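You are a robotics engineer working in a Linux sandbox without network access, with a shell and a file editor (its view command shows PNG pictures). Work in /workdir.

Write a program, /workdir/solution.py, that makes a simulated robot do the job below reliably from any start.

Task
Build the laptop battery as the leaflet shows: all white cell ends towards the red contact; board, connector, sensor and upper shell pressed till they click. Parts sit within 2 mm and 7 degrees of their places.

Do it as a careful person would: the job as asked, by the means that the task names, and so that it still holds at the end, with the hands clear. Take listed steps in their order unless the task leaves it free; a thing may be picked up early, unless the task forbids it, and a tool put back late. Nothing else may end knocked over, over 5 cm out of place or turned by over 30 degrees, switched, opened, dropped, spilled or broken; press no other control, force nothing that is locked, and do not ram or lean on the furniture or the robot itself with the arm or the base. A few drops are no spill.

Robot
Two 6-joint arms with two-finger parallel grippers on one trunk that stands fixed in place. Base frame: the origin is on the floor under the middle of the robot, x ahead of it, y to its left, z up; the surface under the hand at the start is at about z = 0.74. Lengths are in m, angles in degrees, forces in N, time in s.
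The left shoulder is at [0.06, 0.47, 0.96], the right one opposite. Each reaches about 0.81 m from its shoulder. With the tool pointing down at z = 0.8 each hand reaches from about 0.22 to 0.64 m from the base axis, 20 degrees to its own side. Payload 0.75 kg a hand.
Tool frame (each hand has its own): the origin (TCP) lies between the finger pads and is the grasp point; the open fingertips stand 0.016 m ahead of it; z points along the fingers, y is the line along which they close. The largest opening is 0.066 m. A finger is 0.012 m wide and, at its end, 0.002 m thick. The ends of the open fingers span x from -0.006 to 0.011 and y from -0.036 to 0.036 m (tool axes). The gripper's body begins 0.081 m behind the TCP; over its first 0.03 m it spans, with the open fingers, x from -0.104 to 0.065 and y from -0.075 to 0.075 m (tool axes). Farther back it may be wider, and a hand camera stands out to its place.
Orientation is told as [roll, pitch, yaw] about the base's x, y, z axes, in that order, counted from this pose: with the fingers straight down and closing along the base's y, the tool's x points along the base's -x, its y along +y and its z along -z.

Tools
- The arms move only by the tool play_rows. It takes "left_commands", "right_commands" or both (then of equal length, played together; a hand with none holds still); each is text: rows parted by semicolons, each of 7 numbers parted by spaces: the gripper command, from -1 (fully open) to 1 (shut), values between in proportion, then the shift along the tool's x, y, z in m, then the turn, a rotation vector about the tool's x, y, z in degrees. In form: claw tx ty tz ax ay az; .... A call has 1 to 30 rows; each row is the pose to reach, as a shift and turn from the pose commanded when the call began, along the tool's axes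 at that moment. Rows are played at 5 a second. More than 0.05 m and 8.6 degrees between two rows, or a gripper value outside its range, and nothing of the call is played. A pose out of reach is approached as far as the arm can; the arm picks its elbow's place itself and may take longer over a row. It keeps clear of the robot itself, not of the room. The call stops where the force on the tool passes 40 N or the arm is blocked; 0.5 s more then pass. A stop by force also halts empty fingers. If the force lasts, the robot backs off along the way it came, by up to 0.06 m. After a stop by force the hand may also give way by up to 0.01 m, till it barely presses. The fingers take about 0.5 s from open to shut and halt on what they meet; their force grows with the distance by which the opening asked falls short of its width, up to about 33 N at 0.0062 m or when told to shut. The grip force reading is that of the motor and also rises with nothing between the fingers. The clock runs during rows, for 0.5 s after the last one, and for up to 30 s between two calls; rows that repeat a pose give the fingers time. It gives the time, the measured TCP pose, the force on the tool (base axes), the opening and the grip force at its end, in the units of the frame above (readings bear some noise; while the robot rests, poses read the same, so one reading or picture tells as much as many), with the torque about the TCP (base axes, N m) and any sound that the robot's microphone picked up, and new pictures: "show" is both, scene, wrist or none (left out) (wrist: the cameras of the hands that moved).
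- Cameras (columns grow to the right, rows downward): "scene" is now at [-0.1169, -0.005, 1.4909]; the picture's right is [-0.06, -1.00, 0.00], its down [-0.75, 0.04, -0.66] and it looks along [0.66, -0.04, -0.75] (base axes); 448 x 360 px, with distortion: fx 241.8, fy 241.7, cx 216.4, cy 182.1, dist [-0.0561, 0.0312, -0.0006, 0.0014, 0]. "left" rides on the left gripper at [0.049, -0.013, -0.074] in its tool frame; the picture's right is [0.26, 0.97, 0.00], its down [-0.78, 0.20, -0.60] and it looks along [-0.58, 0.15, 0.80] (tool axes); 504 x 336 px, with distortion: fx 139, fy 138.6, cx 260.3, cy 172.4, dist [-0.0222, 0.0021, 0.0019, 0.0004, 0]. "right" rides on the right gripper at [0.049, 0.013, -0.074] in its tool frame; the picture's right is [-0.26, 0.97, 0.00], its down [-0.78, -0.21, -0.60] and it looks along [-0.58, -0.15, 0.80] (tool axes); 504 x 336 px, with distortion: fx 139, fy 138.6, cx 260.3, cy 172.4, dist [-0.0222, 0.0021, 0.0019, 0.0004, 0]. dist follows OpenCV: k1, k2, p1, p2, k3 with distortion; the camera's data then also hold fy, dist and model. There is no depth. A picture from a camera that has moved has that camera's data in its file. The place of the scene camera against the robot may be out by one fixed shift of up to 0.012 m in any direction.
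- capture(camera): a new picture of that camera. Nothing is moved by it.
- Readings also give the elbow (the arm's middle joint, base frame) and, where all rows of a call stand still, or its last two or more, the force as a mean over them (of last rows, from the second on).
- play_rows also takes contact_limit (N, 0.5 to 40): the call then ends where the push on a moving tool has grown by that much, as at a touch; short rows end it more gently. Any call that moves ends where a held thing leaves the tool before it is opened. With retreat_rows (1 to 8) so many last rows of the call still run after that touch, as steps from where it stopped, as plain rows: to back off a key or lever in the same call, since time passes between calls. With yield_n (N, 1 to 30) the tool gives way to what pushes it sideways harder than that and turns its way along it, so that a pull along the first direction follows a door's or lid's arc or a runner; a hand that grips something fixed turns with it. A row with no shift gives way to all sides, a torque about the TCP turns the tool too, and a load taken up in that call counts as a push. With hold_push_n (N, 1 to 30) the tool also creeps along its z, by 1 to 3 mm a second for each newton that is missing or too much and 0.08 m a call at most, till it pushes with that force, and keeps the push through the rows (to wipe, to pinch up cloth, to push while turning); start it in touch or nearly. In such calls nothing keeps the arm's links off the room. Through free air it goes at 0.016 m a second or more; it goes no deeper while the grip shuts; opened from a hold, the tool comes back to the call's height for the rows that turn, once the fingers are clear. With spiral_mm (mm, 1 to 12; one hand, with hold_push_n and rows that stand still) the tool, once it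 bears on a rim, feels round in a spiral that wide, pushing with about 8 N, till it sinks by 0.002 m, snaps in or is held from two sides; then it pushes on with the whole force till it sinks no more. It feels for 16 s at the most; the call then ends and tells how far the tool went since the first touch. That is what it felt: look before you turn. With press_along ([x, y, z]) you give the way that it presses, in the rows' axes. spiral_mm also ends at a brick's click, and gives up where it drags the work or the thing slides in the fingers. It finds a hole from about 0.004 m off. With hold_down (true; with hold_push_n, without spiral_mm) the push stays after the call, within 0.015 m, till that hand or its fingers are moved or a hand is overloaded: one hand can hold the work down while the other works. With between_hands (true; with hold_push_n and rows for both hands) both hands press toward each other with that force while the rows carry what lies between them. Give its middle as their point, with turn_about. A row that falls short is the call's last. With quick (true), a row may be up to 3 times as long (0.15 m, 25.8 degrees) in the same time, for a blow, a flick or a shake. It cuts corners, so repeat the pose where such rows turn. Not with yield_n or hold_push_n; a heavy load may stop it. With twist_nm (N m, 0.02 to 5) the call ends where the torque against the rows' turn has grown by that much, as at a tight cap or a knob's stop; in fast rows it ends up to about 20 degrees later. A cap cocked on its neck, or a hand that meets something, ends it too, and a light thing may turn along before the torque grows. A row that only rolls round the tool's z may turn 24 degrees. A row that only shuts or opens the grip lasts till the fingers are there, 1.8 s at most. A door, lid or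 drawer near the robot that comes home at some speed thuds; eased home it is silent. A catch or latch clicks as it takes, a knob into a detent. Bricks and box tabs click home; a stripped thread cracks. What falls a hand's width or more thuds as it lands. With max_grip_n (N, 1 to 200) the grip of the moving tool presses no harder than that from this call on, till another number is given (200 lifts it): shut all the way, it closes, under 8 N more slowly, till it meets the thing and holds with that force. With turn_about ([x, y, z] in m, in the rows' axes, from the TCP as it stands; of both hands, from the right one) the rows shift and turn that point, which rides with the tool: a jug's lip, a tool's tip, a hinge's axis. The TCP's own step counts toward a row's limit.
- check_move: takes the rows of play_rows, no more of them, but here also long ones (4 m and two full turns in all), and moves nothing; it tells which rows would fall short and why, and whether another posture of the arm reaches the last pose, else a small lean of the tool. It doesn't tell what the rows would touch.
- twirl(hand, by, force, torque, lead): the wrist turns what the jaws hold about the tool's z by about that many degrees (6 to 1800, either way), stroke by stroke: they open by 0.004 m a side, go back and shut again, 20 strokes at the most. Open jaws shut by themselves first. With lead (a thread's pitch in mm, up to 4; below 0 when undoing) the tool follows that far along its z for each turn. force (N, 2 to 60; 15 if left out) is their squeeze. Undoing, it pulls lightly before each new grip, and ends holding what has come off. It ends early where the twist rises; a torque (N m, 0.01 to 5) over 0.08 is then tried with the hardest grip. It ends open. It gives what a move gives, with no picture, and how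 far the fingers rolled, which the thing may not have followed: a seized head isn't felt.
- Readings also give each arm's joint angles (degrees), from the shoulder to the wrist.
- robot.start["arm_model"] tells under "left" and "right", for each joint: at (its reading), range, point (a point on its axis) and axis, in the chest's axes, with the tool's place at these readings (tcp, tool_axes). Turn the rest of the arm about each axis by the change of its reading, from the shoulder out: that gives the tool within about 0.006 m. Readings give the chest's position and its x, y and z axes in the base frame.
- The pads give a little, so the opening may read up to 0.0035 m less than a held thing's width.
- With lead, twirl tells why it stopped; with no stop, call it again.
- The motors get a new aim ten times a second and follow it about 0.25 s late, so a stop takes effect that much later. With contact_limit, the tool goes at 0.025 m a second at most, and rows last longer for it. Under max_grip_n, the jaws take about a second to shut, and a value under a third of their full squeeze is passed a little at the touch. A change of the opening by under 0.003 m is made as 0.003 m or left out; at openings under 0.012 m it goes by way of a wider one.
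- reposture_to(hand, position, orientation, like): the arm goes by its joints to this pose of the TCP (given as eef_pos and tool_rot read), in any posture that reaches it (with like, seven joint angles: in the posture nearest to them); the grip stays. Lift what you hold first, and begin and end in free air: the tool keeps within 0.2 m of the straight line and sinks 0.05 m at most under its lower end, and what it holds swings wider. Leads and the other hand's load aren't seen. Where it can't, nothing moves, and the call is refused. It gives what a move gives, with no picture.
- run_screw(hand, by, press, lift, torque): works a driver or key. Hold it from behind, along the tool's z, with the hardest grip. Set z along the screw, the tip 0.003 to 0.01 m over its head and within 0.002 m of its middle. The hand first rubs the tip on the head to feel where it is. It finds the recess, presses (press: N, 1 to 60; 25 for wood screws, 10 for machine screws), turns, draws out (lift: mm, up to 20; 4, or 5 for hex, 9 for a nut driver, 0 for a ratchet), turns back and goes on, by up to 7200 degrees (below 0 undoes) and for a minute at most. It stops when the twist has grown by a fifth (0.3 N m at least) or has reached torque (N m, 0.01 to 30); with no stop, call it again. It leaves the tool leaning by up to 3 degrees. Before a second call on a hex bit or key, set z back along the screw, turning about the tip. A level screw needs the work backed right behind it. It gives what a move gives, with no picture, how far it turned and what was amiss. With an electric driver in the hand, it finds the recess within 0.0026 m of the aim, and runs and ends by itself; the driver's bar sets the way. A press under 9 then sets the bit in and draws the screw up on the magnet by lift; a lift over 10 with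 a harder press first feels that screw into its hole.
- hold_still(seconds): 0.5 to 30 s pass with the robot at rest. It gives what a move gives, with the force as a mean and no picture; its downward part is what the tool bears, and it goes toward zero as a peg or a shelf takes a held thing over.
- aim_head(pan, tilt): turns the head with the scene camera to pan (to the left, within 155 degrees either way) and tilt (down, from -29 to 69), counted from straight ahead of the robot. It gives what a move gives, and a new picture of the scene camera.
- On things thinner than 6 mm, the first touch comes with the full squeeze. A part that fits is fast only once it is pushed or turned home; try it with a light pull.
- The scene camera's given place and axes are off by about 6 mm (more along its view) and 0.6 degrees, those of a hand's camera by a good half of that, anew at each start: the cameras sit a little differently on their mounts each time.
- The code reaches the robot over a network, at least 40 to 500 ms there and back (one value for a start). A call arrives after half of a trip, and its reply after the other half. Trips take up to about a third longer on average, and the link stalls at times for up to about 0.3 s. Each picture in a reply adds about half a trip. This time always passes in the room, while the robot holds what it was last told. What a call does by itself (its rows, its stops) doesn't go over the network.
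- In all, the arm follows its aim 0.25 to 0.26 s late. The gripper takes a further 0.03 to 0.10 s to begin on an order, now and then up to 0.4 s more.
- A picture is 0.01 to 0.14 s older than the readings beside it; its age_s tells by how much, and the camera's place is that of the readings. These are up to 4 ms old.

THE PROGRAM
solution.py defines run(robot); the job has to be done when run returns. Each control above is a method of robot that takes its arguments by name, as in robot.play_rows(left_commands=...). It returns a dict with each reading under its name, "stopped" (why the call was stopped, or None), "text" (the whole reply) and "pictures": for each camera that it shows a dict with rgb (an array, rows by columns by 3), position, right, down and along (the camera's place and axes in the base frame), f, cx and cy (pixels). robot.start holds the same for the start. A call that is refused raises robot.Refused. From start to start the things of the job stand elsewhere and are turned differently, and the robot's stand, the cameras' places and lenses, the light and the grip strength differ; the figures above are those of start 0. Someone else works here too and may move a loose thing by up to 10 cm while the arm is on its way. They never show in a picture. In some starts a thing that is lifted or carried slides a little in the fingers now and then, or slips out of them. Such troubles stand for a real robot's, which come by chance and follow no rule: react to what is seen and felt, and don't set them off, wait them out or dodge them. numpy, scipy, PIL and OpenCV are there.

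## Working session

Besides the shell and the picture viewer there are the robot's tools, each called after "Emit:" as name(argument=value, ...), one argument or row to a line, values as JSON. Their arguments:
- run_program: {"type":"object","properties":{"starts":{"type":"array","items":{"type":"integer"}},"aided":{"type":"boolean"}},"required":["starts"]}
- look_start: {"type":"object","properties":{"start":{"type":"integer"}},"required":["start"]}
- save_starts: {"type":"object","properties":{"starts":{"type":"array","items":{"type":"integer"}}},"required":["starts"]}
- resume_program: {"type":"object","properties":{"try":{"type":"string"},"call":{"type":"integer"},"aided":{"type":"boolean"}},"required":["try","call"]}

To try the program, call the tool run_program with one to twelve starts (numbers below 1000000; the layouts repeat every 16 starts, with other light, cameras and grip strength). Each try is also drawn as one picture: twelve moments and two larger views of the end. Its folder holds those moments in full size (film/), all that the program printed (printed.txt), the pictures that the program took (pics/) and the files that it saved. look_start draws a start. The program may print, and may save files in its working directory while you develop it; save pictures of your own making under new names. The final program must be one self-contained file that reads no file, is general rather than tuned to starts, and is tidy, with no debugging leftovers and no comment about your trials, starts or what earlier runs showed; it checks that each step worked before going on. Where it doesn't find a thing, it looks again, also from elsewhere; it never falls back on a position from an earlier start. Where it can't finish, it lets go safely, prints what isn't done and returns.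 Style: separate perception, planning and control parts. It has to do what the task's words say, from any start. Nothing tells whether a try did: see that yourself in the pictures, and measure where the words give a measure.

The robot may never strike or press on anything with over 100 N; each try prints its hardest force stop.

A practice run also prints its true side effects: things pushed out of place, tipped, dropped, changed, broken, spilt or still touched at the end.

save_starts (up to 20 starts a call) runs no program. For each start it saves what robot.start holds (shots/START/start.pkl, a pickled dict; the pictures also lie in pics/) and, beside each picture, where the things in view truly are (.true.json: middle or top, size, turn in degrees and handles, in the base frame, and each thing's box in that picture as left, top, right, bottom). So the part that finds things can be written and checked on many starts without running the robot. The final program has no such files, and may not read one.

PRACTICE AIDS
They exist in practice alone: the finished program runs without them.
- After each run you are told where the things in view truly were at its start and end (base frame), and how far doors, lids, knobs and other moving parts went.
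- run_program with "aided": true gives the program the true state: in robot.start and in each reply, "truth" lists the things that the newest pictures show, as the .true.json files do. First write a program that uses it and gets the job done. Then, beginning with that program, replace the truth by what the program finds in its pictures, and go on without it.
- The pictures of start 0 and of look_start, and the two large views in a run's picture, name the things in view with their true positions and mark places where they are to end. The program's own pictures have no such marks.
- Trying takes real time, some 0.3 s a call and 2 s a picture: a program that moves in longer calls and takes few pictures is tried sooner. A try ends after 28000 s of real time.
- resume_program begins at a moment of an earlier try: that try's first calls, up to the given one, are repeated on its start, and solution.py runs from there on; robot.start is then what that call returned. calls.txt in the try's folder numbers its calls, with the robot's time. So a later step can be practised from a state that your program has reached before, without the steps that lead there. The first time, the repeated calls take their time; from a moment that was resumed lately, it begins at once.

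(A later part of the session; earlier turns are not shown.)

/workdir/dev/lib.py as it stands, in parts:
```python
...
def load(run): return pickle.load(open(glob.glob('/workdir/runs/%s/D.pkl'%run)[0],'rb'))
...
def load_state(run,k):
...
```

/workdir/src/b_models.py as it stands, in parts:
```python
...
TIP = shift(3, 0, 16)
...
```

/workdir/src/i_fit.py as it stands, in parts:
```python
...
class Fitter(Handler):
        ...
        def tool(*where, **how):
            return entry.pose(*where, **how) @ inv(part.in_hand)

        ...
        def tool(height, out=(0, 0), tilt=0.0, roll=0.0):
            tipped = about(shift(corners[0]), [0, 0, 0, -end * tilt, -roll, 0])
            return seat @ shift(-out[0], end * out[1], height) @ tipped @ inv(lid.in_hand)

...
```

Emit:
run_program(
  starts=[152,153,154,156,157,158,159,160,163,164,178,187],
  aided=true,
)

```text
start 152: the program ran to its end; ended at 1469 s after 659 calls; force stops 0; side effects: none; picture: runs/026_start152/film.png
truly, at the start (base frame, m): minus contact middle [0.424, -0.252, 0.755], turned -87.0 degrees; bridge contact middle [0.426, -0.299, 0.755], turned -87.0 degrees; bridge contact middle [0.49, -0.248, 0.755], turned -87.0 degrees; plus contact middle [0.492, -0.296, 0.755], turned -87.0 degrees; battery cell middle [0.335, 0.21, 0.755], turned 6.0 degrees; battery cell middle [0.311, -0.014, 0.749], turned 157.0 degrees; battery cell middle [0.465, 0.104, 0.749], turned 180.0 degrees; battery cell middle [0.338, 0.115, 0.754], turned 70.0 degrees; battery cell middle [0.287, 0.07, 0.749], turned 110.0 degrees; battery cell middle [0.623, 0.219, 0.749], turned 1.0 degrees; control board middle [0.31, -0.278, 0.743], turned 168.0 degrees; connector middle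 [0.328, -0.145, 0.743], turned -117.0 degrees; heat sensor middle [0.619, -0.172, 0.743], turned -116.0 degrees; upper battery shell middle [0.566, -0.02, 0.747], turned 90.0 degrees; cell rest middle [0.448, 0.17, 0.745], turned -90.0 degrees; lower battery shell middle [0.448, -0.04, 0.746], turned -90.0 degrees
truly, at the end (base frame, m): bridge contact middle [0.443, -0.005, 0.751], turned 90.0 degrees; bridge contact middle [0.444, -0.075, 0.751], turned -90.0 degrees; plus contact middle [0.443, -0.146, 0.751], turned -90.0 degrees; battery cell middle [0.455, -0.11, 0.751], turned -90.0 degrees; battery cell middle [0.432, -0.11, 0.751], turned -90.0 degrees; battery cell middle [0.433, 0.031, 0.751], turned -90.0 degrees; battery cell middle [0.455, -0.04, 0.751], turned -90.0 degrees; battery cell middle [0.432, -0.04, 0.751], turned -90.0 degrees; control board middle [0.47, 0.011, 0.751], turned 90.0 degrees; connector middle [0.469, -0.095, 0.755], turned 89.0 degrees; heat sensor middle [0.469, -0.131, 0.751], turned 89.0 degrees; upper battery shell middle [0.448, -0.04, 0.756], turned -90.0 degrees; red lead middle [0.352, -0.385, 0.742]; white tray middle [0.418, 0.35, 0.757], turned -90.0 degrees; yellow lead middle [0.352, -0.505, 0.742]; wide red plug middle [0.45, -0.36, 0.744], turned -90.0 degrees
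The battery is built.

start 153: the program ran to its end; ended at 1547 s after 660 calls; force stops 0; side effects: none; picture: runs/026_start153/film.png
truly, at the start (base frame, m): minus contact middle [0.406, -0.231, 0.755], turned -90.0 degrees; bridge contact middle [0.406, -0.279, 0.755], turned -90.0 degrees; bridge contact middle [0.472, -0.231, 0.755], turned -90.0 degrees; battery cell middle [0.372, 0.184, 0.755], turned -90.0 degrees; battery cell middle [0.399, -0.036, 0.749], turned -122.0 degrees; battery cell middle [0.418, -0.136, 0.749], turned -64.0 degrees; battery cell middle [0.662, 0.082, 0.749], turned 6.0 degrees; battery cell middle [0.654, 0.164, 0.749], turned 131.0 degrees; battery cell middle [0.408, 0.063, 0.749], turned 162.0 degrees; control board middle [0.658, -0.239, 0.743], turned 60.0 degrees; connector middle [0.338, 0.057, 0.743], turned 146.0 degrees; heat sensor middle [0.398, -0.384, 0.743], turned 179.0 degrees; upper battery shell middle [0.661, -0.062, 0.747], turned -80.0 degrees; red lead middle [0.402, -0.385, 0.742]; contact rest middle [0.498, -0.255, 0.745], turned -90.0 degrees; wide red plug middle [0.5, -0.36, 0.744], turned -90.0 degrees
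truly, at the end (base frame, m): minus contact middle [0.493, 0.064, 0.751], turned 90.0 degrees; bridge contact middle [0.493, -0.005, 0.751], turned 90.0 degrees; battery cell middle [0.483, -0.11, 0.751], turned -90.0 degrees; battery cell middle [0.504, -0.04, 0.751], turned -90.0 degrees; battery cell middle [0.482, 0.03, 0.751], turned -90.0 degrees; battery cell middle [0.482, -0.04, 0.751], turned -90.0 degrees; battery cell middle [0.503, 0.03, 0.751], turned -90.0 degrees; control board middle [0.519, 0.011, 0.751], turned 90.0 degrees; upper battery shell middle [0.498, -0.04, 0.756], turned -90.0 degrees; red lead middle [0.402, -0.385, 0.742]; yellow lead middle [0.402, -0.505, 0.742]; white tray middle [0.468, 0.35, 0.757], turned -90.0 degrees; wide red plug middle [0.5, -0.36, 0.744], turned -90.0 degrees; wide yellow plug middle [0.5, -0.48, 0.744], turned -90.0 degrees; contact rest middle [0.498, -0.255, 0.745], turned -90.0 degrees; slim yellow plug middle [0.5, -0.53, 0.744], turned -90.0 degrees
The battery is built.

start 154: the program ran to its end; ended at 1174 s after 480 calls; force stops 1, the hardest at 40 N; side effects: pack shell on the floor; pack contact0 on the floor; pack contact1 on the floor; pack contact2 on the floor; pack contact3 on the floor; pack board on the floor; picture: runs/026_start154/film.png
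truly, at the start (base frame, m): minus contact middle [0.412, -0.136, 0.755], turned -92.0 degrees; bridge contact middle [0.41, -0.184, 0.755], turned -92.0 degrees; bridge contact middle [0.478, -0.138, 0.755], turned -92.0 degrees; plus contact middle [0.476, -0.186, 0.755], turned -92.0 degrees; battery cell middle [0.376, 0.098, 0.749], turned 21.0 degrees; battery cell middle [0.438, 0.27, 0.755], turned 90.0 degrees; battery cell middle [0.436, -0.035, 0.749], turned 94.0 degrees; battery cell middle [0.388, 0.153, 0.749], turned -167.0 degrees; battery cell middle [0.326, 0.247, 0.749], turned 51.0 degrees; battery cell middle [0.411, 0.194, 0.749], turned 174.0 degrees; control board middle [0.339, -0.1, 0.743], turned -86.0 degrees; connector middle [0.351, -0.009, 0.743], turned -1.0 degrees; heat sensor middle [0.361, 0.041, 0.743], turned -45.0 degrees; upper battery shell middle [0.63, 0.049, 0.747], turned -88.0 degrees; red lead middle [0.402, -0.285, 0.742]; contact rest middle [0.503, -0.163, 0.745], turned -92.0 degrees
truly, at the end (base frame, m): battery cell middle [0.376, 0.098, 0.749], turned 21.0 degrees; battery cell middle [0.438, 0.27, 0.755], turned 90.0 degrees; battery cell middle [0.446, -0.037, 0.749], turned 82.0 degrees; battery cell middle [0.39, 0.145, 0.749], turned -168.0 degrees; battery cell middle [0.326, 0.247, 0.749], turned 51.0 degrees; battery cell middle [0.417, 0.187, 0.749], turned 175.0 degrees; control board middle [0.134, 0.293, 0.011], turned -56.0 degrees; heat sensor middle [0.361, 0.041, 0.743], turned -45.0 degrees; upper battery shell middle [0.63, 0.049, 0.747], turned -88.0 degrees; yellow lead middle [0.402, -0.405, 0.742]; red lead middle [0.402, -0.285, 0.742]; blue lead middle [0.402, -0.525, 0.742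]; white tray middle [0.468, 0.45, 0.757], turned -90.0 degrees; wide yellow plug middle [0.5, -0.38, 0.744], turned -90.0 degrees; slim yellow plug middle [0.5, -0.43, 0.744], turned -90.0 degrees; slim red plug middle [0.5, -0.31, 0.744], turned -90.0 degrees
Stopped: the connector could not be fitted.
Not done: connector, heat sensor, battery cell, battery cell, battery cell, battery cell, battery cell, battery cell, upper battery shell.

start 156: the program ran to its end; ended at 1176 s after 597 calls; force stops 0; side effects: none; picture: runs/026_start156/film.png
truly, at the start (base frame, m): minus contact middle [0.34, -0.241, 0.755], turned -81.0 degrees; bridge contact middle [0.348, -0.289, 0.755], turned -81.0 degrees; bridge contact middle [0.405, -0.231, 0.755], turned -81.0 degrees; plus contact middle [0.413, -0.278, 0.755], turned -81.0 degrees; battery cell middle [0.297, -0.008, 0.749], turned 89.0 degrees; battery cell middle [0.274, 0.142, 0.749], turned -80.0 degrees; battery cell middle [0.329, 0.069, 0.749], turned -151.0 degrees; battery cell middle [0.673, 0.179, 0.749], turned -157.0 degrees; battery cell middle [0.508, 0.17, 0.755], turned -90.0 degrees; battery cell middle [0.453, 0.116, 0.755], turned 118.0 degrees; control board middle [0.359, -0.041, 0.743], turned 111.0 degrees; connector middle [0.342, -0.195, 0.747], turned 46.0 degrees; heat sensor middle [0.596, -0.219, 0.743], turned 26.0 degrees; upper battery shell middle [0.566, -0.026, 0.747], turned -101.0 degrees; cell rest middle [0.448, 0.17, 0.745], turned -90.0 degrees; lower battery shell middle [0.448, -0.04, 0.746], turned -90.0 degrees
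truly, at the end (base frame, m): minus contact middle [0.443, 0.065, 0.751], turned 90.0 degrees; bridge contact middle [0.443, -0.075, 0.751], turned 90.0 degrees; bridge contact middle [0.443, -0.005, 0.751], turned 90.0 degrees; battery cell middle [0.454, -0.04, 0.751], turned -90.0 degrees; battery cell middle [0.453, -0.11, 0.751], turned -90.0 degrees; battery cell middle [0.454, 0.03, 0.751], turned -90.0 degrees; battery cell middle [0.432, -0.11, 0.751], turned -90.0 degrees; battery cell middle [0.432, -0.04, 0.751], turned -90.0 degrees; battery cell middle [0.432, 0.03, 0.751], turned -90.0 degrees; control board middle [0.469, 0.011, 0.751], turned 90.0 degrees; connector middle [0.469, -0.096, 0.754], turned 90.0 degrees; upper battery shell middle [0.447, -0.04, 0.756], turned -90.0 degrees; red lead middle [0.352, -0.385, 0.742]; white tray middle [0.418, 0.35, 0.757], turned -90.0 degrees; yellow lead middle [0.352, -0.505, 0.742]; wide red plug middle [0.45, -0.36, 0.744], turned -90.0 degrees
The battery is built.

start 157: the program ran to its end; ended at 1329 s after 535 calls; force stops 0; side effects: none; picture: runs/026_start157/film.png
truly, at the start (base frame, m): minus contact middle [0.392, -0.208, 0.755], turned -102.0 degrees; bridge contact middle [0.382, -0.255, 0.755], turned -102.0 degrees; bridge contact middle [0.456, -0.221, 0.755], turned -102.0 degrees; plus contact middle [0.447, -0.268, 0.755], turned -102.0 degrees; battery cell middle [0.308, 0.223, 0.749], turned -148.0 degrees; battery cell middle [0.409, 0.126, 0.755], turned -28.0 degrees; battery cell middle [0.31, -0.064, 0.749], turned 128.0 degrees; battery cell middle [0.374, -0.003, 0.749], turned 101.0 degrees; battery cell middle [0.585, 0.098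, 0.749], turned 179.0 degrees; battery cell middle [0.305, 0.039, 0.749], turned 136.0 degrees; control board middle [0.535, -0.208, 0.749], turned 127.0 degrees; connector middle [0.611, -0.255, 0.748], turned 47.0 degrees; heat sensor middle [0.384, -0.074, 0.743], turned -68.0 degrees; upper battery shell middle [0.563, -0.04, 0.747], turned -90.0 degrees; contact rest middle [0.477, -0.25, 0.745], turned -102.0 degrees; red lead middle [0.352, -0.385, 0.742]
truly, at the end (base frame, m): minus contact middle [0.443, 0.065, 0.751], turned 91.0 degrees; bridge contact middle [0.443, -0.005, 0.751], turned 90.0 degrees; plus contact middle [0.443, -0.145, 0.751], turned -90.0 degrees; battery cell middle [0.432, -0.039, 0.751], turned -90.0 degrees; battery cell middle [0.432, 0.03, 0.751], turned -90.0 degrees; battery cell middle [0.454, -0.039, 0.751], turned -90.0 degrees; battery cell middle [0.433, -0.11, 0.751], turned -90.0 degrees; battery cell middle [0.454, 0.03, 0.751], turned -90.0 degrees; control board middle [0.469, 0.011, 0.751], turned 90.0 degrees; connector middle [0.47, -0.095, 0.754], turned 90.0 degrees; upper battery shell middle [0.448, -0.04, 0.756], turned -90.0 degrees; red lead middle [0.352, -0.385, 0.742]; white tray middle [0.418, 0.35, 0.757], turned -90.0 degrees; wide red plug middle [0.451, -0.36, 0.744], turned -90.0 degrees; slim red plug middle [0.45, -0.41, 0.744], turned -90.0 degrees; yellow lead middle [0.352, -0.505, 0.742]
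The battery is built.

start 158: the program ran to its end; ended at 1515 s after 722 calls; force stops 0; side effects: none; picture: runs/026_start158/film.png
truly, at the start (base frame, m): minus contact middle [0.328, -0.088, 0.755], turned -81.0 degrees; bridge contact middle [0.336, -0.135, 0.755], turned -81.0 degrees; bridge contact middle [0.393, -0.077, 0.755], turned -81.0 degrees; plus contact middle [0.401, -0.124, 0.755], turned -81.0 degrees; battery cell middle [0.43, 0.297, 0.755], turned 99.0 degrees; battery cell middle [0.288, 0.329, 0.749], turned 25.0 degrees; battery cell middle [0.32, 0.097, 0.749], turned -83.0 degrees; battery cell middle [0.286, 0.164, 0.749], turned -166.0 degrees; battery cell middle [0.622, 0.315, 0.749], turned 45.0 degrees; battery cell middle [0.361, 0.233, 0.749], turned 80.0 degrees; control board middle [0.507, -0.223, 0.743], turned 29.0 degrees; connector middle [0.374, 0.039, 0.743], turned -47.0 degrees; heat sensor middle [0.637, -0.114, 0.743], turned -161.0 degrees; upper battery shell middle [0.578, 0.119, 0.747], turned -102.0 degrees; red lead middle [0.352, -0.235, 0.742]; contact rest middle [0.423, -0.096, 0.745], turned -81.0 degrees
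truly, at the end (base frame, m): connector middle [0.469, 0.055, 0.754], turned 91.0 degrees; upper battery shell middle [0.448, 0.11, 0.756], turned -90.0 degrees; yellow lead middle [0.352, -0.355, 0.742]; blue lead middle [0.352, -0.475, 0.742]; slim yellow plug middle [0.45, -0.38, 0.744], turned -90.0 degrees; cell rest middle [0.448, 0.32, 0.745], turned -90.0 degrees; wide blue plug middle [0.45, -0.45, 0.744], turned -90.0 degrees; wide yellow plug middle [0.45, -0.33, 0.744], turned -90.0 degrees; red lead middle [0.352, -0.235, 0.742]; white tray middle [0.418, 0.5, 0.757], turned -90.0 degrees; slim blue plug middle [0.45, -0.5, 0.744], turned -90.0 degrees; slim red plug middle [0.45, -0.261, 0.744], turned -92.0 degrees; pink phone middle [0.603, -0.374, 0.816], turned -90.0 degrees; wide red plug middle [0.45, -0.21, 0.744], turned -90.0 degrees; black phone middle [0.603, -0.456, 0.816], turned -90.0 degrees; white phone middle [0.603, -0.292, 0.816], turned -90.0 degrees
The battery is built.

start 159: the program ran to its end; ended at 1259 s after 534 calls; force stops 0; side effects: none; picture: runs/026_start159/film.png
truly, at the start (base frame, m): minus contact middle [0.338, -0.13, 0.755], turned -88.0 degrees; bridge contact middle [0.34, -0.178, 0.755], turned -88.0 degrees; bridge contact middle [0.404, -0.127, 0.755], turned -88.0 degrees; plus contact middle [0.406, -0.175, 0.755], turned -88.0 degrees; battery cell middle [0.613, 0.223, 0.749], turned -93.0 degrees; battery cell middle [0.348, 0.014, 0.749], turned -37.0 degrees; battery cell middle [0.593, 0.313, 0.749], turned -45.0 degrees; battery cell middle [0.339, 0.125, 0.749], turned -105.0 degrees; battery cell middle [0.451, 0.232, 0.755], turned 39.0 degrees; battery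 cell middle [0.508, 0.284, 0.755], turned 99.0 degrees; control board middle [0.481, -0.281, 0.746], turned -103.0 degrees; connector middle [0.283, -0.025, 0.743], turned 5.0 degrees; heat sensor middle [0.345, -0.061, 0.743], turned 100.0 degrees; upper battery shell middle [0.554, 0.06, 0.747], turned 93.0 degrees; cell rest middle [0.409, 0.268, 0.745], turned -81.0 degrees; contact rest middle [0.431, -0.15, 0.745], turned -88.0 degrees
truly, at the end (base frame, m): connector middle [0.47, 0.005, 0.754], turned 89.0 degrees; upper battery shell middle [0.448, 0.06, 0.756], turned -90.0 degrees; yellow lead middle [0.352, -0.405, 0.742]; red lead middle [0.352, -0.285, 0.742]; white tray middle [0.418, 0.45, 0.757], turned -90.0 degrees; wide yellow plug middle [0.45, -0.38, 0.744], turned -90.0 degrees; slim yellow plug middle [0.45, -0.43, 0.744], turned -90.0 degrees; cell rest middle [0.409, 0.268, 0.745], turned -81.0 degrees; blue lead middle [0.352, -0.525, 0.742]; slim red plug middle [0.45, -0.31, 0.744], turned -90.0 degrees; wide red plug middle [0.45, -0.26, 0.744], turned -90.0 degrees; wide blue plug middle [0.45, -0.5, 0.744], turned -90.0 degrees; slim blue plug middle [0.45, -0.55, 0.744], turned -90.0 degrees; white phone middle [0.603, -0.342, 0.816], turned -90.0 degrees; pink phone middle [0.603, -0.424, 0.816], turned -90.0 degrees; contact rest middle [0.431, -0.154, 0.745], turned -87.0 degrees
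The battery is built.

start 160: the program ran to its end; ended at 1605 s after 679 calls; force stops 0; side effects: none; picture: runs/026_start160/film.png
truly, at the start (base frame, m): minus contact middle [0.356, -0.234, 0.755], turned -92.0 degrees; bridge contact middle [0.354, -0.282, 0.755], turned -92.0 degrees; bridge contact middle [0.422, -0.237, 0.755], turned -92.0 degrees; plus contact middle [0.42, -0.285, 0.755], turned -92.0 degrees; battery cell middle [0.295, 0.164, 0.749], turned -115.0 degrees; battery cell middle [0.345, -0.05, 0.749], turned 151.0 degrees; battery cell middle [0.45, 0.186, 0.755], turned 93.0 degrees; battery cell middle [0.659, 0.077, 0.749], turned -94.0 degrees; battery cell middle [0.324, 0.027, 0.749], turned 70.0 degrees; battery cell middle [0.614, 0.176, 0.752], turned -45.0 degrees; control board middle [0.363, -0.311, 0.749], turned -174.0 degrees; connector middle [0.298, -0.125, 0.743], turned -122.0 degrees; upper battery shell middle [0.581, -0.06, 0.747], turned -84.0 degrees; cell rest middle [0.472, 0.168, 0.745], turned -89.0 degrees; lower battery shell middle [0.448, -0.04, 0.746], turned -90.0 degrees; swab tube middle [0.598, 0.275, 0.78], turned -90.0 degrees
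truly, at the end (base frame, m): minus contact middle [0.443, 0.064, 0.751], turned 90.0 degrees; bridge contact middle [0.443, -0.075, 0.751], turned 90.0 degrees; bridge contact middle [0.443, -0.005, 0.751], turned 90.0 degrees; plus contact middle [0.443, -0.145, 0.751], turned 90.0 degrees; battery cell middle [0.432, 0.029, 0.751], turned -90.0 degrees; battery cell middle [0.454, -0.04, 0.751], turned -90.0 degrees; battery cell middle [0.454, -0.11, 0.751], turned -90.0 degrees; battery cell middle [0.431, -0.11, 0.751], turned -90.0 degrees; battery cell middle [0.455, 0.03, 0.751], turned -90.0 degrees; battery cell middle [0.433, -0.04, 0.751], turned -90.0 degrees; control board middle [0.469, 0.011, 0.751], turned 90.0 degrees; connector middle [0.469, -0.095, 0.754], turned 90.0 degrees; heat sensor middle [0.469, -0.131, 0.751], turned 90.0 degrees; upper battery shell middle [0.448, -0.04, 0.756], turned -90.0 degrees; red lead middle [0.352, -0.385, 0.742]; white tray middle [0.418, 0.35, 0.757], turned -90.0 degrees
The battery is built.

start 163: the program ran to its end; ended at 902 s after 406 calls; force stops 2, the hardest at 41 N; side effects: none; picture: runs/026_start163/film.png
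truly, at the start (base frame, m): minus contact middle [0.373, -0.139, 0.755], turned -83.0 degrees; bridge contact middle [0.379, -0.187, 0.755], turned -83.0 degrees; bridge contact middle [0.439, -0.131, 0.755], turned -83.0 degrees; plus contact middle [0.444, -0.179, 0.755], turned -83.0 degrees; battery cell middle [0.288, 0.158, 0.749], turned 178.0 degrees; battery cell middle [0.287, 0.2, 0.749], turned -171.0 degrees; battery cell middle [0.364, 0.16, 0.749], turned -99.0 degrees; battery cell middle [0.301, 0.098, 0.749], turned -38.0 degrees; battery cell middle [0.353, -0.004, 0.749], turned 69.0 degrees; battery cell middle [0.591, 0.201, 0.749], turned 49.0 degrees; control board middle [0.638, -0.129, 0.743], turned -87.0 degrees; connector middle [0.291, -0.022, 0.743], turned -45.0 degrees; heat sensor middle [0.311, -0.214, 0.743], turned -175.0 degrees; upper battery shell middle [0.578, 0.053, 0.747], turned -93.0 degrees; lower battery shell middle [0.448, 0.06, 0.746], turned -90.0 degrees; contact rest middle [0.467, -0.152, 0.745], turned -83.0 degrees
truly, at the end (base frame, m): minus contact middle [0.443, 0.165, 0.751], turned -90.0 degrees; bridge contact middle [0.443, 0.025, 0.751], turned 90.0 degrees; bridge contact middle [0.444, 0.095, 0.751], turned -90.0 degrees; battery cell middle [0.288, 0.158, 0.749], turned 178.0 degrees; battery cell middle [0.287, 0.2, 0.749], turned -171.0 degrees; battery cell middle [0.364, 0.16, 0.749], turned -99.0 degrees; battery cell middle [0.301, 0.098, 0.749], turned -38.0 degrees; battery cell middle [0.353, -0.004, 0.749], turned 69.0 degrees; battery cell middle [0.591, 0.201, 0.749], turned 49.0 degrees; control board middle [0.566, -0.14, 0.743], turned -86.0 degrees; connector middle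 [0.291, -0.022, 0.743], turned -45.0 degrees; heat sensor middle [0.302, -0.214, 0.743], turned -178.0 degrees; upper battery shell middle [0.578, 0.053, 0.747], turned -93.0 degrees; yellow lead middle [0.352, -0.405, 0.742]; red lead middle [0.352, -0.285, 0.742]; wide yellow plug middle [0.45, -0.38, 0.744], turned -90.0 degrees
Stopped: the control board could not be fitted.
Not done: control board, connector, heat sensor, battery cell, battery cell, battery cell, battery cell, battery cell, battery cell, upper battery shell.

start 164: the program ran to its end; ended at 1169 s after 587 calls; force stops 0; side effects: none; picture: runs/026_start164/film.png
truly, at the start (base frame, m): minus contact middle [0.382, -0.047, 0.755], turned -88.0 degrees; bridge contact middle [0.384, -0.095, 0.755], turned -88.0 degrees; bridge contact middle [0.448, -0.045, 0.755], turned -88.0 degrees; plus contact middle [0.45, -0.093, 0.755], turned -88.0 degrees; battery cell middle [0.61, 0.257, 0.749], turned 149.0 degrees; battery cell middle [0.278, 0.34, 0.749], turned 63.0 degrees; battery cell middle [0.358, 0.288, 0.749], turned -180.0 degrees; battery cell middle [0.595, 0.343, 0.749], turned 56.0 degrees; battery cell middle [0.583, 0.048, 0.749], turned -107.0 degrees; battery cell middle [0.605, 0.174, 0.749], turned 164.0 degrees; control board middle [0.501, -0.174, 0.743], turned 22.0 degrees; connector middle [0.396, 0.191, 0.743], turned -84.0 degrees; heat sensor middle [0.452, -0.016, 0.749], turned 162.0 degrees; upper battery shell middle [0.316, 0.14, 0.747], turned 78.0 degrees; lower battery shell middle [0.448, 0.16, 0.746], turned -90.0 degrees; cell rest middle [0.448, 0.37, 0.745], turned -90.0 degrees
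truly, at the end (base frame, m): connector middle [0.47, 0.105, 0.754], turned 91.0 degrees; upper battery shell middle [0.448, 0.16, 0.756], turned -90.0 degrees; blue lead middle [0.352, -0.425, 0.742]; yellow lead middle [0.352, -0.305, 0.742]; cell rest middle [0.448, 0.37, 0.745], turned -90.0 degrees; wide blue plug middle [0.451, -0.4, 0.744], turned -90.0 degrees; slim yellow plug middle [0.45, -0.33, 0.744], turned -90.0 degrees; slim blue plug middle [0.45, -0.45, 0.744], turned -90.0 degrees; wide yellow plug middle [0.451, -0.28, 0.744], turned -90.0 degrees; red lead middle [0.352, -0.185, 0.742]; white tray middle [0.418, 0.55, 0.757], turned -90.0 degrees; slim red plug middle [0.45, -0.21, 0.744], turned -90.0 degrees; black phone middle [0.603, -0.406, 0.816], turned -90.0 degrees; pink phone middle [0.603, -0.324, 0.816], turned -90.0 degrees; green phone middle [0.603, -0.488, 0.816], turned -90.0 degrees; lower battery shell middle [0.448, 0.16, 0.746], turned -90.0 degrees
The battery is built.

start 178: the program ran to its end; ended at 1159 s after 561 calls; force stops 4, the hardest at 57 N; side effects: none; picture: runs/026_start178/film.png
truly, at the start (base frame, m): minus contact middle [0.328, -0.295, 0.755], turned -89.0 degrees; bridge contact middle [0.329, -0.343, 0.755], turned -89.0 degrees; bridge contact middle [0.394, -0.294, 0.755], turned -89.0 degrees; plus contact middle [0.395, -0.342, 0.755], turned -89.0 degrees; battery cell middle [0.394, 0.054, 0.749], turned 179.0 degrees; battery cell middle [0.282, 0.135, 0.749], turned -77.0 degrees; battery cell middle [0.361, -0.065, 0.749], turned -135.0 degrees; battery cell middle [0.628, -0.053, 0.749], turned -88.0 degrees; battery cell middle [0.34, -0.167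, 0.749], turned 152.0 degrees; battery cell middle [0.666, 0.144, 0.749], turned 115.0 degrees; control board middle [0.528, -0.418, 0.743], turned 120.0 degrees; connector middle [0.631, -0.214, 0.743], turned -105.0 degrees; heat sensor middle [0.304, -0.048, 0.743], turned 49.0 degrees; upper battery shell middle [0.533, -0.071, 0.747], turned -86.0 degrees; contact rest middle [0.421, -0.317, 0.745], turned -89.0 degrees; wide red plug middle [0.45, -0.41, 0.744], turned -90.0 degrees
truly, at the end (base frame, m): minus contact middle [0.443, 0.015, 0.751], turned 90.0 degrees; bridge contact middle [0.443, -0.125, 0.751], turned -90.0 degrees; bridge contact middle [0.443, -0.055, 0.751], turned 90.0 degrees; battery cell middle [0.454, -0.16, 0.751], turned -90.0 degrees; battery cell middle [0.432, -0.02, 0.751], turned -90.0 degrees; battery cell middle [0.454, -0.02, 0.751], turned -90.0 degrees; battery cell middle [0.433, -0.09, 0.751], turned -90.0 degrees; battery cell middle [0.454, -0.09, 0.751], turned -89.0 degrees; battery cell middle [0.432, -0.16, 0.751], turned -90.0 degrees; control board middle [0.469, -0.039, 0.751], turned 90.0 degrees; connector middle [0.47, -0.145, 0.754], turned 90.0 degrees; upper battery shell middle [0.448, -0.09, 0.756], turned -90.0 degrees; red lead middle [0.352, -0.435, 0.742]; wide red plug middle [0.45, -0.41, 0.744], turned -90.0 degrees; white tray middle [0.418, 0.3, 0.757], turned -90.0 degrees; slim red plug middle [0.45, -0.46, 0.744], turned -90.0 degrees
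The battery is built.

start 187: the program ran to its end; ended at 1716 s after 753 calls; force stops 0; side effects: none; picture: runs/026_start187/film.png
truly, at the start (base frame, m): minus contact middle [0.405, -0.115, 0.755], turned -98.0 degrees; bridge contact middle [0.399, -0.162, 0.755], turned -98.0 degrees; bridge contact middle [0.471, -0.124, 0.755], turned -98.0 degrees; plus contact middle [0.464, -0.171, 0.755], turned -98.0 degrees; battery cell middle [0.355, 0.105, 0.749], turned 2.0 degrees; battery cell middle [0.644, 0.218, 0.752], turned 153.0 degrees; battery cell middle [0.437, 0.101, 0.749], turned -84.0 degrees; battery cell middle [0.331, 0.295, 0.749], turned 178.0 degrees; battery cell middle [0.4, -0.01, 0.749], turned 124.0 degrees; battery cell middle [0.71, 0.329, 0.749], turned 96.0 degrees; control board middle [0.645, -0.131, 0.747], turned -139.0 degrees; connector middle [0.423, 0.174, 0.743], turned 65.0 degrees; heat sensor middle [0.355, -0.279, 0.743], turned -1.0 degrees; upper battery shell middle [0.592, 0.062, 0.747], turned -92.0 degrees; red lead middle [0.402, -0.285, 0.742]; lower battery shell middle [0.498, 0.06, 0.746], turned -90.0 degrees
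truly, at the end (base frame, m): connector middle [0.519, 0.006, 0.754], turned 90.0 degrees; upper battery shell middle [0.498, 0.06, 0.756], turned -90.0 degrees; yellow lead middle [0.402, -0.405, 0.742]; red lead middle [0.403, -0.285, 0.742]; white tray middle [0.468, 0.45, 0.757], turned -90.0 degrees; wide yellow plug middle [0.5, -0.38, 0.744], turned -90.0 degrees; blue lead middle [0.402, -0.525, 0.742]; slim red plug middle [0.5, -0.31, 0.744], turned -90.0 degrees; slim yellow plug middle [0.5, -0.43, 0.744], turned -90.0 degrees; wide red plug middle [0.503, -0.26, 0.744], turned -91.0 degrees; cell rest middle [0.498, 0.27, 0.745], turned -90.0 degrees; wide blue plug middle [0.5, -0.5, 0.744], turned -90.0 degrees; slim blue plug middle [0.5, -0.55, 0.744], turned -90.0 degrees; contact rest middle [0.489, -0.153, 0.745], turned -97.0 degrees; white phone middle [0.653, -0.342, 0.816], turned -90.0 degrees; pink phone middle [0.653, -0.424, 0.816], turned -90.0 degrees
The battery is built.
```

```bash
cd /workdir; sed -n '/STEP 4/,$p' runs/026_start154/log.txt | grep -v "fit .* shell\|pins\|window" | sed 's/truth \(held\|lying\|offered\) err\(.*\) tool.*tilt/   err\2 T/' | cut -c1-150 | sed -n '/STEP 5/,$p' | head -130
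```

```text
[331 788] === STEP 5 connector cpu 127
[331 788] plan connector 6.1 (right,False) (left,True) [363.3 -5.8 743.0]
[333 798]  fit 185 lying connector agr 0.02 len 308 [4.1 11.6 6.7 -0.0 0.0 2.2] share -24.20 [0.0 -12.3]
[333 798]       err [-63.5 7.7 6.7] T 90 UNSEEN
[333 798]  fit 186 lying connector agr 0.01 len 330 [-2.0 -5.2 -0.1 -0.0 -0.0 0.7] share -1805.84 [0.0 -11.5]
[333 798]       err [-69.7 -9.1 -0.1] T 90 UNSEEN
[333 798] TROUBLE the connector is not where it was seen
[349 847] found connector (1.37,425,0,743) (0.14,430,5,752) (0.08,428,15,752) (0.05,420,0,752) (-0.05,412,-12,752)
[349 847] plan connector 6.5 (left,False) (right,True) [425.0 0.0 743.0]
[350 858]  fit 187 lying connector agr 0.56 len 175 [5.2 -2.6 -1.5 -0.8 0.8 2.2] share 0.73 [-6.7 0.0]
[350 858]       err [-0.8 -0.6 -1.5] T 90 
[350 858]  fit 188 lying connector agr 0.55 len 176 [5.5 -1.8 -0.5 -0.2 0.2 2.4] share 0.74 [-7.0 0.0]
[350 858]       err [-0.5 0.2 -0.5] T 90 
[350 858] plan connector 6.4 (right,False) (left,True) [430.5 -1.8 742.5]
[352 867]  fit 189 lying connector agr 0.51 len 143 [-0.1 -0.2 0.0 -0.0 0.2 -0.1] share 0.55 [0.0 -7.0]
[352 867]       err [-0.5 0.0 -0.4] T 90 
[352 867]  fit 190 lying connector agr 0.51 len 145 [-0.2 -0.1 -0.1 -0.0 0.0 0.0] share 0.56 [0.0 -7.0]
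[352 867]       err [-0.6 0.1 -0.1] T 90 
[353 870]  fit 191 lying connector agr 0.44 len 286 [-0.1 0.0 0.2 -0.0 0.2 -0.2] share 0.47 [0.0 -7.0]
[353 870]       err [-0.7 0.2 0.2] T 90 
[353 870]  fit 192 lying connector agr 0.44 len 284 [-0.0 0.0 0.1 -0.0 0.1 -0.1] share 0.46 [0.0 -7.0]
[353 870]       err [-0.7 0.1 0.1] T 90 
[360 878] at the grasp right [-0.4 -1.4 -1.4]
[362 881] gap 22.9 of 24.0
[363 883]  fit 193 held connector agr 0.35 len 138 [-2.6 0.1 -1.0 0.0 -0.9 -0.7] share 0.59 [0.0 -7.0]
[363 883]       err [0.9 -0.7 -1.8] T 91 
[363 883] plan connector 4.2 (right,False) (left,True) [433.9 0.3 770.2]
[365 891]  fit 194 held connector agr 0.26 len 136 [-0.2 -0.0 0.0 0.1 1.0 0.3] share 0.81 [0.0 -7.0]
[365 891]       err [-1.0 0.2 -1.3] T 62 
[368 900]  fit 195 offered connector agr 0.42 len 334 [0.8 3.1 -0.0 -0.2 0.1 -0.2] share 0.60 [0.0 -15.3]
[368 900]       err [-1.3 -0.1 -0.4] T 61 
[369 902]  fit 196 offered connector agr 0.42 len 706 [0.2 0.1 0.3 0.2 -0.2 -0.0] share 0.67 [0.0 -24.5]
[369 902]       err [-1.1 -0.4 -1.3] T 61 
[371 905] at the grasp left [-0.4 -0.3 0.8]
[372 907] gap 5.3 of 6.0
[377 917]  fit 197 held connector agr 0.40 len 150 [1.5 0.1 -0.0 0.2 0.9 0.4] share 0.62 [0.0 -36.2]
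[377 917]       err [-0.1 0.1 -0.3] T 61 
[377 917] plan connector 2.0 (left,False) [420.9 38.1 883.7]
[378 921]  fit 199 held connector agr 0.15 len 149 [-0.8 -0.2 0.4 0.9 -0.3 -0.6] share -0.12 [0.0 -47.8]
[378 921]       err [0.3 -0.6 0.4] T 7 
[379 924]  fit 201 held connector agr 0.22 len 148 [-0.1 0.1 0.2 0.0 -0.1 -0.1] share -0.04 [0.0]
[379 924]       err [0.2 -0.5 0.1] T 3 
[384 931] felt toe 9.3 heel 9.6 back 4.6 across -2.8 error 0.4
[387 935]  fit 203 held connector agr 0.20 len 147 [-0.2 0.0 0.1 -0.5 -0.2 0.1] share -0.07 [0.0]
[387 935]       err [0.2 0.6 -0.1] T 7 
[389 938] hover toe 12.3 heel 18.3 back 2.5 across -0.4
[390 940] dip toe 2.7 heel 8.6 back 2.8 across -0.2 wanted 2.2
[391 941] slide toe 3.3 heel 9.1 back 0.3 across 1.2
[392 942] heel toe 4.3 heel 6.1 back -0.5 across 1.1
[393 944] level toe 4.4 heel 4.6 back -0.2 across 1.8
[394 946]  fit 205 held connector agr 0.16 len 122 [0.0 0.0 0.1 0.2 0.0 -0.1] share -0.23 [0.0]
[394 946]       err [-0.2 -0.2 -0.4] T 1 
[394 946] down toe 3.2 heel 3.2 back 0.2 across 0.4
[394 946] rise 0.0 along -6.0
[400 954] regripped gap 5.3 [-0.2 -0.1 2.6]
[401 955] press 6 reads 11 [-0.2 -0.3 -0.5]
[402 956] press 8 reads 14 [-0.6 0.1 -0.9]
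[403 957] SOUND ['heard: snap']
[403 957] press 10 reads 18 [-0.8 0.3 -4.4]
[404 959] STOPPED stopped in row 2 (left hand): the force on the tool passed its limit at 40 N (the readings are from after the stop); the commanded p
[404 959] TROUBLE the left arm was stopped
[406 961] plan connector 6.9 (left,False) (left,False) [532.0 7.5 780.9]
[409 972]  fit 206 held connector agr 0.30 len 142 [0.1 0.0 -0.1 0.2 0.3 -0.5] share 0.05 [0.0]
[409 972]       err [0.1 -1.0 0.5] T 1 
[415 981]  fit 207 lying connector agr -0.01 len 147 [-0.4 -0.1 -0.0 0.1 -0.0 -0.1] share -0.82 [0.0]
[415 981]       err [31.9 7.0 -4.4] T 46 UNSEEN
[415 981]  fit 208 lying connector agr -0.00 len 140 [-0.6 3.8 -0.2 -0.2 -0.1 0.2] share -1.33 [0.0]
[415 981]       err [31.7 10.8 -13.2] T 46 UNSEEN
[415 981]  fit 209 lying connector agr 0.06 len 181 [-23.7 -3.4 1.9 -0.3 0.0 -8.6] share -2.66 [0.0]
[415 981]       err [14.4 -10.4 -11.6] T 46 UNSEEN
[415 981]  fit 210 lying connector agr 0.00 len 119 [2.0 1.3 0.2 -0.0 0.0 2.4] share -7.99 [0.0]
[415 981]       err [28.5 22.3 -13.3] T 46 UNSEEN
[415 981] TROUBLE the connector is not where it was seen
[417 985] SOUND ['heard: thud, thud, thud']
[418 990] SOUND ['heard: thud, thud']
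[439 1046] found connector (-0.37,578,520,752) (-0.5,602,518,752) (-0.53,445,212,753) (-0.58,420,210,753) (-0.77,325,255,752)
[460 1110] found connector (-0.27,578,520,752) (-0.38,322,252,752) (-0.52,390,122,752) (-0.54,422,212,754) (-0.57,445,212,753)
[481 1174] found connector (-0.3,322,250,752) (-0.33,578,520,752) (-0.41,595,510,752) (-0.48,605,525,752) (-0.63,450,212,753)
[481 1174] real 1398 cpu 163
```

```bash
cd /workdir && sed -n '399,408p' runs/026_start154/calls.txt | cut -c1-330; cat > dev/t_c.py <<'E'
from lib import *
import pickle,sys
C=pickle.load(open('/workdir/runs/%s/calls.pkl'%sys.argv[1],'rb'))
B,arms,pl=load_state(sys.argv[1],int(sys.argv[4]))
for side,cmd,q,way,free,t,f,gap,op in C:
    if float(sys.argv[2])<=t<=float(sys.argv[3]):
        a=arms[side!='left']; T=a.calibration.tool(q)
        print(side,'%.1f'%t,'tip',(T@TIP)[:3,3].round(1),'cmd-q',(cmd-q).round(1),'way',way,'F',f.round(1),'gap %.1f'%gap)
E
dev/py dev/t_c.py 026_start154 945 962 5
```

```text
399 954.0 s play_rows
400 955.1 s play_rows
401 956.3 s play_rows
402 957.4 s play_rows
403 958.7 s play_rows
404 959.6 s reposture_to
405 961.3 s play_rows
406 966.6 s play_rows
407 971.3 s play_rows
408 972.2 s play_rows
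left 945.5 tip [533.   15.4 761.7] cmd-q [-0.   0.5 -0.5  0.4  0.7  0. ] way [-1.  1.  1.  1.  1. -1.] F [ 13.2 -10.3   9.4  -0.1   0.3  -0.1] gap 5.3
left 947.4 tip [532.7  15.5 762.1] cmd-q [ 0.  -1.3 -0.6 -0.3 -0.1  0.2] way [0. 0. 0. 0. 0. 0.] F [-1.3  0.  -0.6 -0.1 -0.2  0.1] gap 5.3
left 948.7 tip [532.7  15.4 762.2] cmd-q [ 0.  -1.3 -0.4 -0.3 -0.2  0.1] way [0. 0. 0. 0. 0. 0.] F [ 0.7 -0.4 -0.7 -0.1 -0.   0. ] gap 11.3
left 950.0 tip [531.8   9.5 759.6] cmd-q [-0.1 -0.4 -1.2 -0.   0.3 -0.1] way [-1.  1. -1.  1.  1. -1.] F [-18.   14.2   2.7  -0.3  -0.2   0.1] gap 11.3
left 951.0 tip [533.5   8.4 765.2] cmd-q [-0.1 -2.  -1.2  0.   0.4 -0.1] way [-1. -1. -1.  1.  1. -1.] F [ 20.9 -17.8  -6.1   0.2   0.2  -0.1] gap 11.3
left 952.1 tip [532.1   9.8 759.6] cmd-q [-0.1 -0.2 -1.6  0.1  0.6 -0.4] way [-1.  1. -1.  1.  1. -1.] F [-17.2  14.4   2.6  -0.1  -0.3   0.1] gap 11.3
left 954.0 tip [532.7   9.5 759.7] cmd-q [-0.1 -0.5 -1.  -0.1  0.4 -0.2] way [-1.  1. -1.  1.  1. -1.] F [-16.4  14.    2.9  -0.2  -0.2   0.1] gap 5.3
left 955.1 tip [532.5   9.2 759.2] cmd-q [-0.1  0.5  0.4  0.8  0.6 -0.1] way [-1.  1.  1.  1.  1. -1.] F [-3.1  2.4 10.3 -0.4 -0.2  0.1] gap 5.3
left 956.3 tip [532.1   9.6 758.8] cmd-q [-0.1  0.8  0.6  1.   0.7  0.1] way [-1.  1.  1.  1.  1. -1.] F [-6.2  4.2 12.1 -0.4 -0.2  0.2] gap 5.3
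left 957.4 tip [531.9   9.9 755.4] cmd-q [0.  0.7 1.  1.1 1.  0.2] way [-1.  1.  1.  1.  1. -1.] F [ 9.8 -9.  11.8 -0.2  0.2  0. ] gap 5.3
left 958.7 tip [533.1   9.3 761.5] cmd-q [-0.  -0.1  1.1 -0.1 -1.   0.1] way [-1.  1.  1.  1.  1. -1.] F [ 2.8 -1.5 -1.  -0.  -0.  -0. ] gap 5.3
left 961.3 tip [532.9   8.1 782.7] cmd-q [ 0.1 -2.  -1.4 -0.1  0.6 -0.2] way [ 0. -1. -1.  1.  1. -1.] F [ 21.9 -18.3  -6.5  -0.1  -0.    0. ] gap 5.3
```

```bash
cd /workdir && sed -n '/STEP 4/,$p' runs/026_start163/log.txt | grep -v "fit .* shell\|pins\|window" | sed 's/truth \(held\|lying\|offered\) err\(.*\) tool.*tilt/   err\2 T/' | cut -c1-150 | grep -v "  err\| fit " | head -70; grep -h -B3 -A3 "STOPPED" runs/026_start178/log.txt | grep -v "fit .* shell\|truth" | cut -c1-130
```

```text
[180 402] === STEP 4 control board cpu 82
[180 402] plan control board inf None [629.5 -122.3 743.1]
[180 402] pull right [646.3 -124.8 757.4] [0.5 0.1 -0.8] [-62.7 -6.6 -0.0]
[188 425] pulled [-1.8 1.3 0.7]
[192 430] plan control board 15.1 (right,False) (left,True) [585.7 -130.2 743.9]
[192 430] pull right [611.3 -174.5 760.9] [0.2 0.1 -1.0] [-25.9 -2.7 -0.0]
[198 446] pulled [1.7 0.2 4.0]
[202 451] plan control board 12.7 (right,False) (left,True) [582.0 -131.6 744.0]
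[202 451] pull right [605.4 -155.2 761.1] [0.2 0.1 -1.0] [-25.9 -2.6 -0.0]
[207 464] pulled [-2.6 0.6 1.1]
[211 469] plan control board 8.8 (right,False) (left,True) [570.4 -132.9 744.6]
[218 485] at the grasp right [-2.4 1.6 -2.7]
[220 488] gap 0.0 of 18.0
[220 488] TROUBLE the fingers have not got the control board
[222 491] plan control board 5.8 (right,False) (left,True) [570.5 -136.0 745.9]
[227 505] STOPPED stopped in row 3 (right hand): the force on the tool passed its limit at 41 N (the readings are from after the stop); the commanded 
[227 505] TROUBLE the right arm was stopped
[230 509] plan control board 11.4 (right,False) (left,True) [571.1 -132.7 744.6]
[240 527] at the grasp right [1.3 -5.8 -2.7]
[240 527] TROUBLE the fingers do not get to the control board
[242 530] plan control board 7.5 (right,False) (left,True) [570.5 -136.7 745.9]
[242 530] TROUBLE the control board cannot be picked up
[254 560] found control board (0.93,572,-135,747) (-0.35,557,-82,746) (-0.86,601,-132,743) (-1,585,-188,747) (-1,598,-170,747)
[254 560] plan control board 6.9 (right,False) (left,True) [572.0 -135.0 747.0]
[260 576] at the grasp right [-0.0 0.2 -3.0]
[262 578] gap 0.0 of 18.0
[262 578] TROUBLE the fingers have not got the control board
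[264 582] plan control board 8.4 (right,False) (left,True) [572.9 -135.3 745.5]
[273 594] at the grasp right [-2.3 0.9 -2.8]
[275 597] gap 0.0 of 18.0
[275 597] TROUBLE the fingers have not got the control board
[277 600] plan control board 9.9 (right,False) (left,True) [573.0 -136.1 745.8]
[283 609] at the grasp right [-2.0 0.5 -3.0]
[285 612] gap 0.0 of 18.0
[285 612] TROUBLE the fingers have not got the control board
[287 615] plan control board 10.3 (right,False) (left,True) [572.0 -135.3 745.7]
[287 615] TROUBLE the control board cannot be picked up
[307 668] found control board (0.72,562,-135,748) (-0.46,572,-86,743) (-0.48,554,-191,748) (-0.51,594,-132,743) (-0.78,592,-169,743)
[307 668] plan control board 5.9 (right,False) (left,True) [562.0 -134.8 748.1]
[308 676] plan control board 9.9 (right,False) (left,True) [565.4 -136.3 746.0]
[316 689] at the grasp right [-1.9 0.4 -3.2]
[318 692] gap 0.0 of 18.0
[318 692] TROUBLE the fingers have not got the control board
[320 695] plan control board 11.1 (right,False) (left,True) [565.8 -136.6 745.4]
[325 708] STOPPED stopped in row 3 (right hand): the force on the tool passed its limit at 40 N (the readings are from after the stop); the commanded 
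[325 708] TROUBLE the right arm was stopped
[328 712] plan control board 16.2 (right,False) (left,True) [565.5 -134.5 744.7]
[328 712] TROUBLE the control board cannot be picked up
[350 770] found control board (0.45,562,-135,748) (-0.3,554,-191,748) (-0.56,572,-88,744) (-0.65,594,-132,743) (-0.67,592,-167,743)
[350 770] plan control board 6.0 (right,False) (left,True) [562.0 -134.8 748.1]
[351 777] plan control board 11.6 (right,False) (left,True) [564.7 -136.3 746.2]
[360 792] at the grasp right [-3.7 0.7 -4.0]
[360 792] TROUBLE the fingers do not get to the control board
[362 795] plan control board 13.0 (right,False) (left,True) [565.2 -136.1 744.8]
[371 813] at the grasp right [-26.4 7.8 -60.2]
[371 813] TROUBLE the fingers do not get to the control board
[373 816] plan control board 13.4 (right,False) (left,True) [566.7 -140.1 745.6]
[373 816] TROUBLE the control board cannot be picked up
[395 875] found control board (0.38,562,-135,748) (-0.58,568,-84,743) (-0.73,531,-101,749) (-0.87,551,-189,748) (-0.9,531,-171,749)
[395 875] plan control board 7.7 (right,False) (left,True) [562.0 -134.8 748.0]
[404 896] at the grasp right [-10.0 -4.6 -36.3]
[404 896] TROUBLE the fingers do not get to the control board
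[407 902] real 1089 cpu 138
[132 322]  fit 83 lying control board agr 0.40 len 787 [8.2 -11.2 1.2 -0.3 -0.5 0.7] share 0.76 [0.0 -666.6]
[133 326] STOPPED stopped in row 4 (right hand): the force on the tool passed its limit at 48 N (the readings are from after the s
[133 326] TROUBLE the right arm was stopped
[136 330] plan control board 6.6 (right,False) (left,True) [525.0 -427.4 743.2]
[137 334] STOPPED stopped in row 16 (right hand): the force on the tool passed its limit at 57 N (the readings are from after the 
[137 334] TROUBLE the right arm was stopped
[140 338] plan control board 8.5 (right,False) (left,True) (right,True) [525.0 -427.4 743.2]
[141 342]  fit 84 lying control board agr 0.25 len 487 [0.4 -1.1 -2.0 -0.4 -3.0 -0.1] share 0.43 [0.0]
--
[141 342]  fit 89 lying control board agr 0.14 len 419 [4.5 -9.0 -0.9 -0.1 -0.6 0.4] share 0.03 [0.0]
[142 344] STOPPED stopped in row 3 (right hand): the force on the tool passed its limit at 47 N (the readings are from after the s
[142 344] TROUBLE the right arm was stopped
[145 348] plan control board 11.6 (right,False) (left,True) [525.5 -429.0 742.0]
[147 356]  fit 90 lying control board agr 0.37 len 781 [-0.8 1.4 0.8 1.8 2.6 -0.1] share 0.85 [0.0]
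--
[147 356]  fit 95 lying control board agr 0.23 len 959 [3.3 -5.6 0.4 -0.2 0.2 0.2] share 0.26 [0.0]
[148 358] STOPPED stopped in row 4 (right hand): the force on the tool passed its limit at 40 N (the readings are from after the s
[148 358] TROUBLE the right arm was stopped
[151 363] plan control board 12.7 (right,False) (left,True) [524.6 -427.6 742.8]
[151 363] pull right [479.2 -392.5 756.1] [0.0 -0.6 -0.8] [75.9 44.6 -0.0]
```

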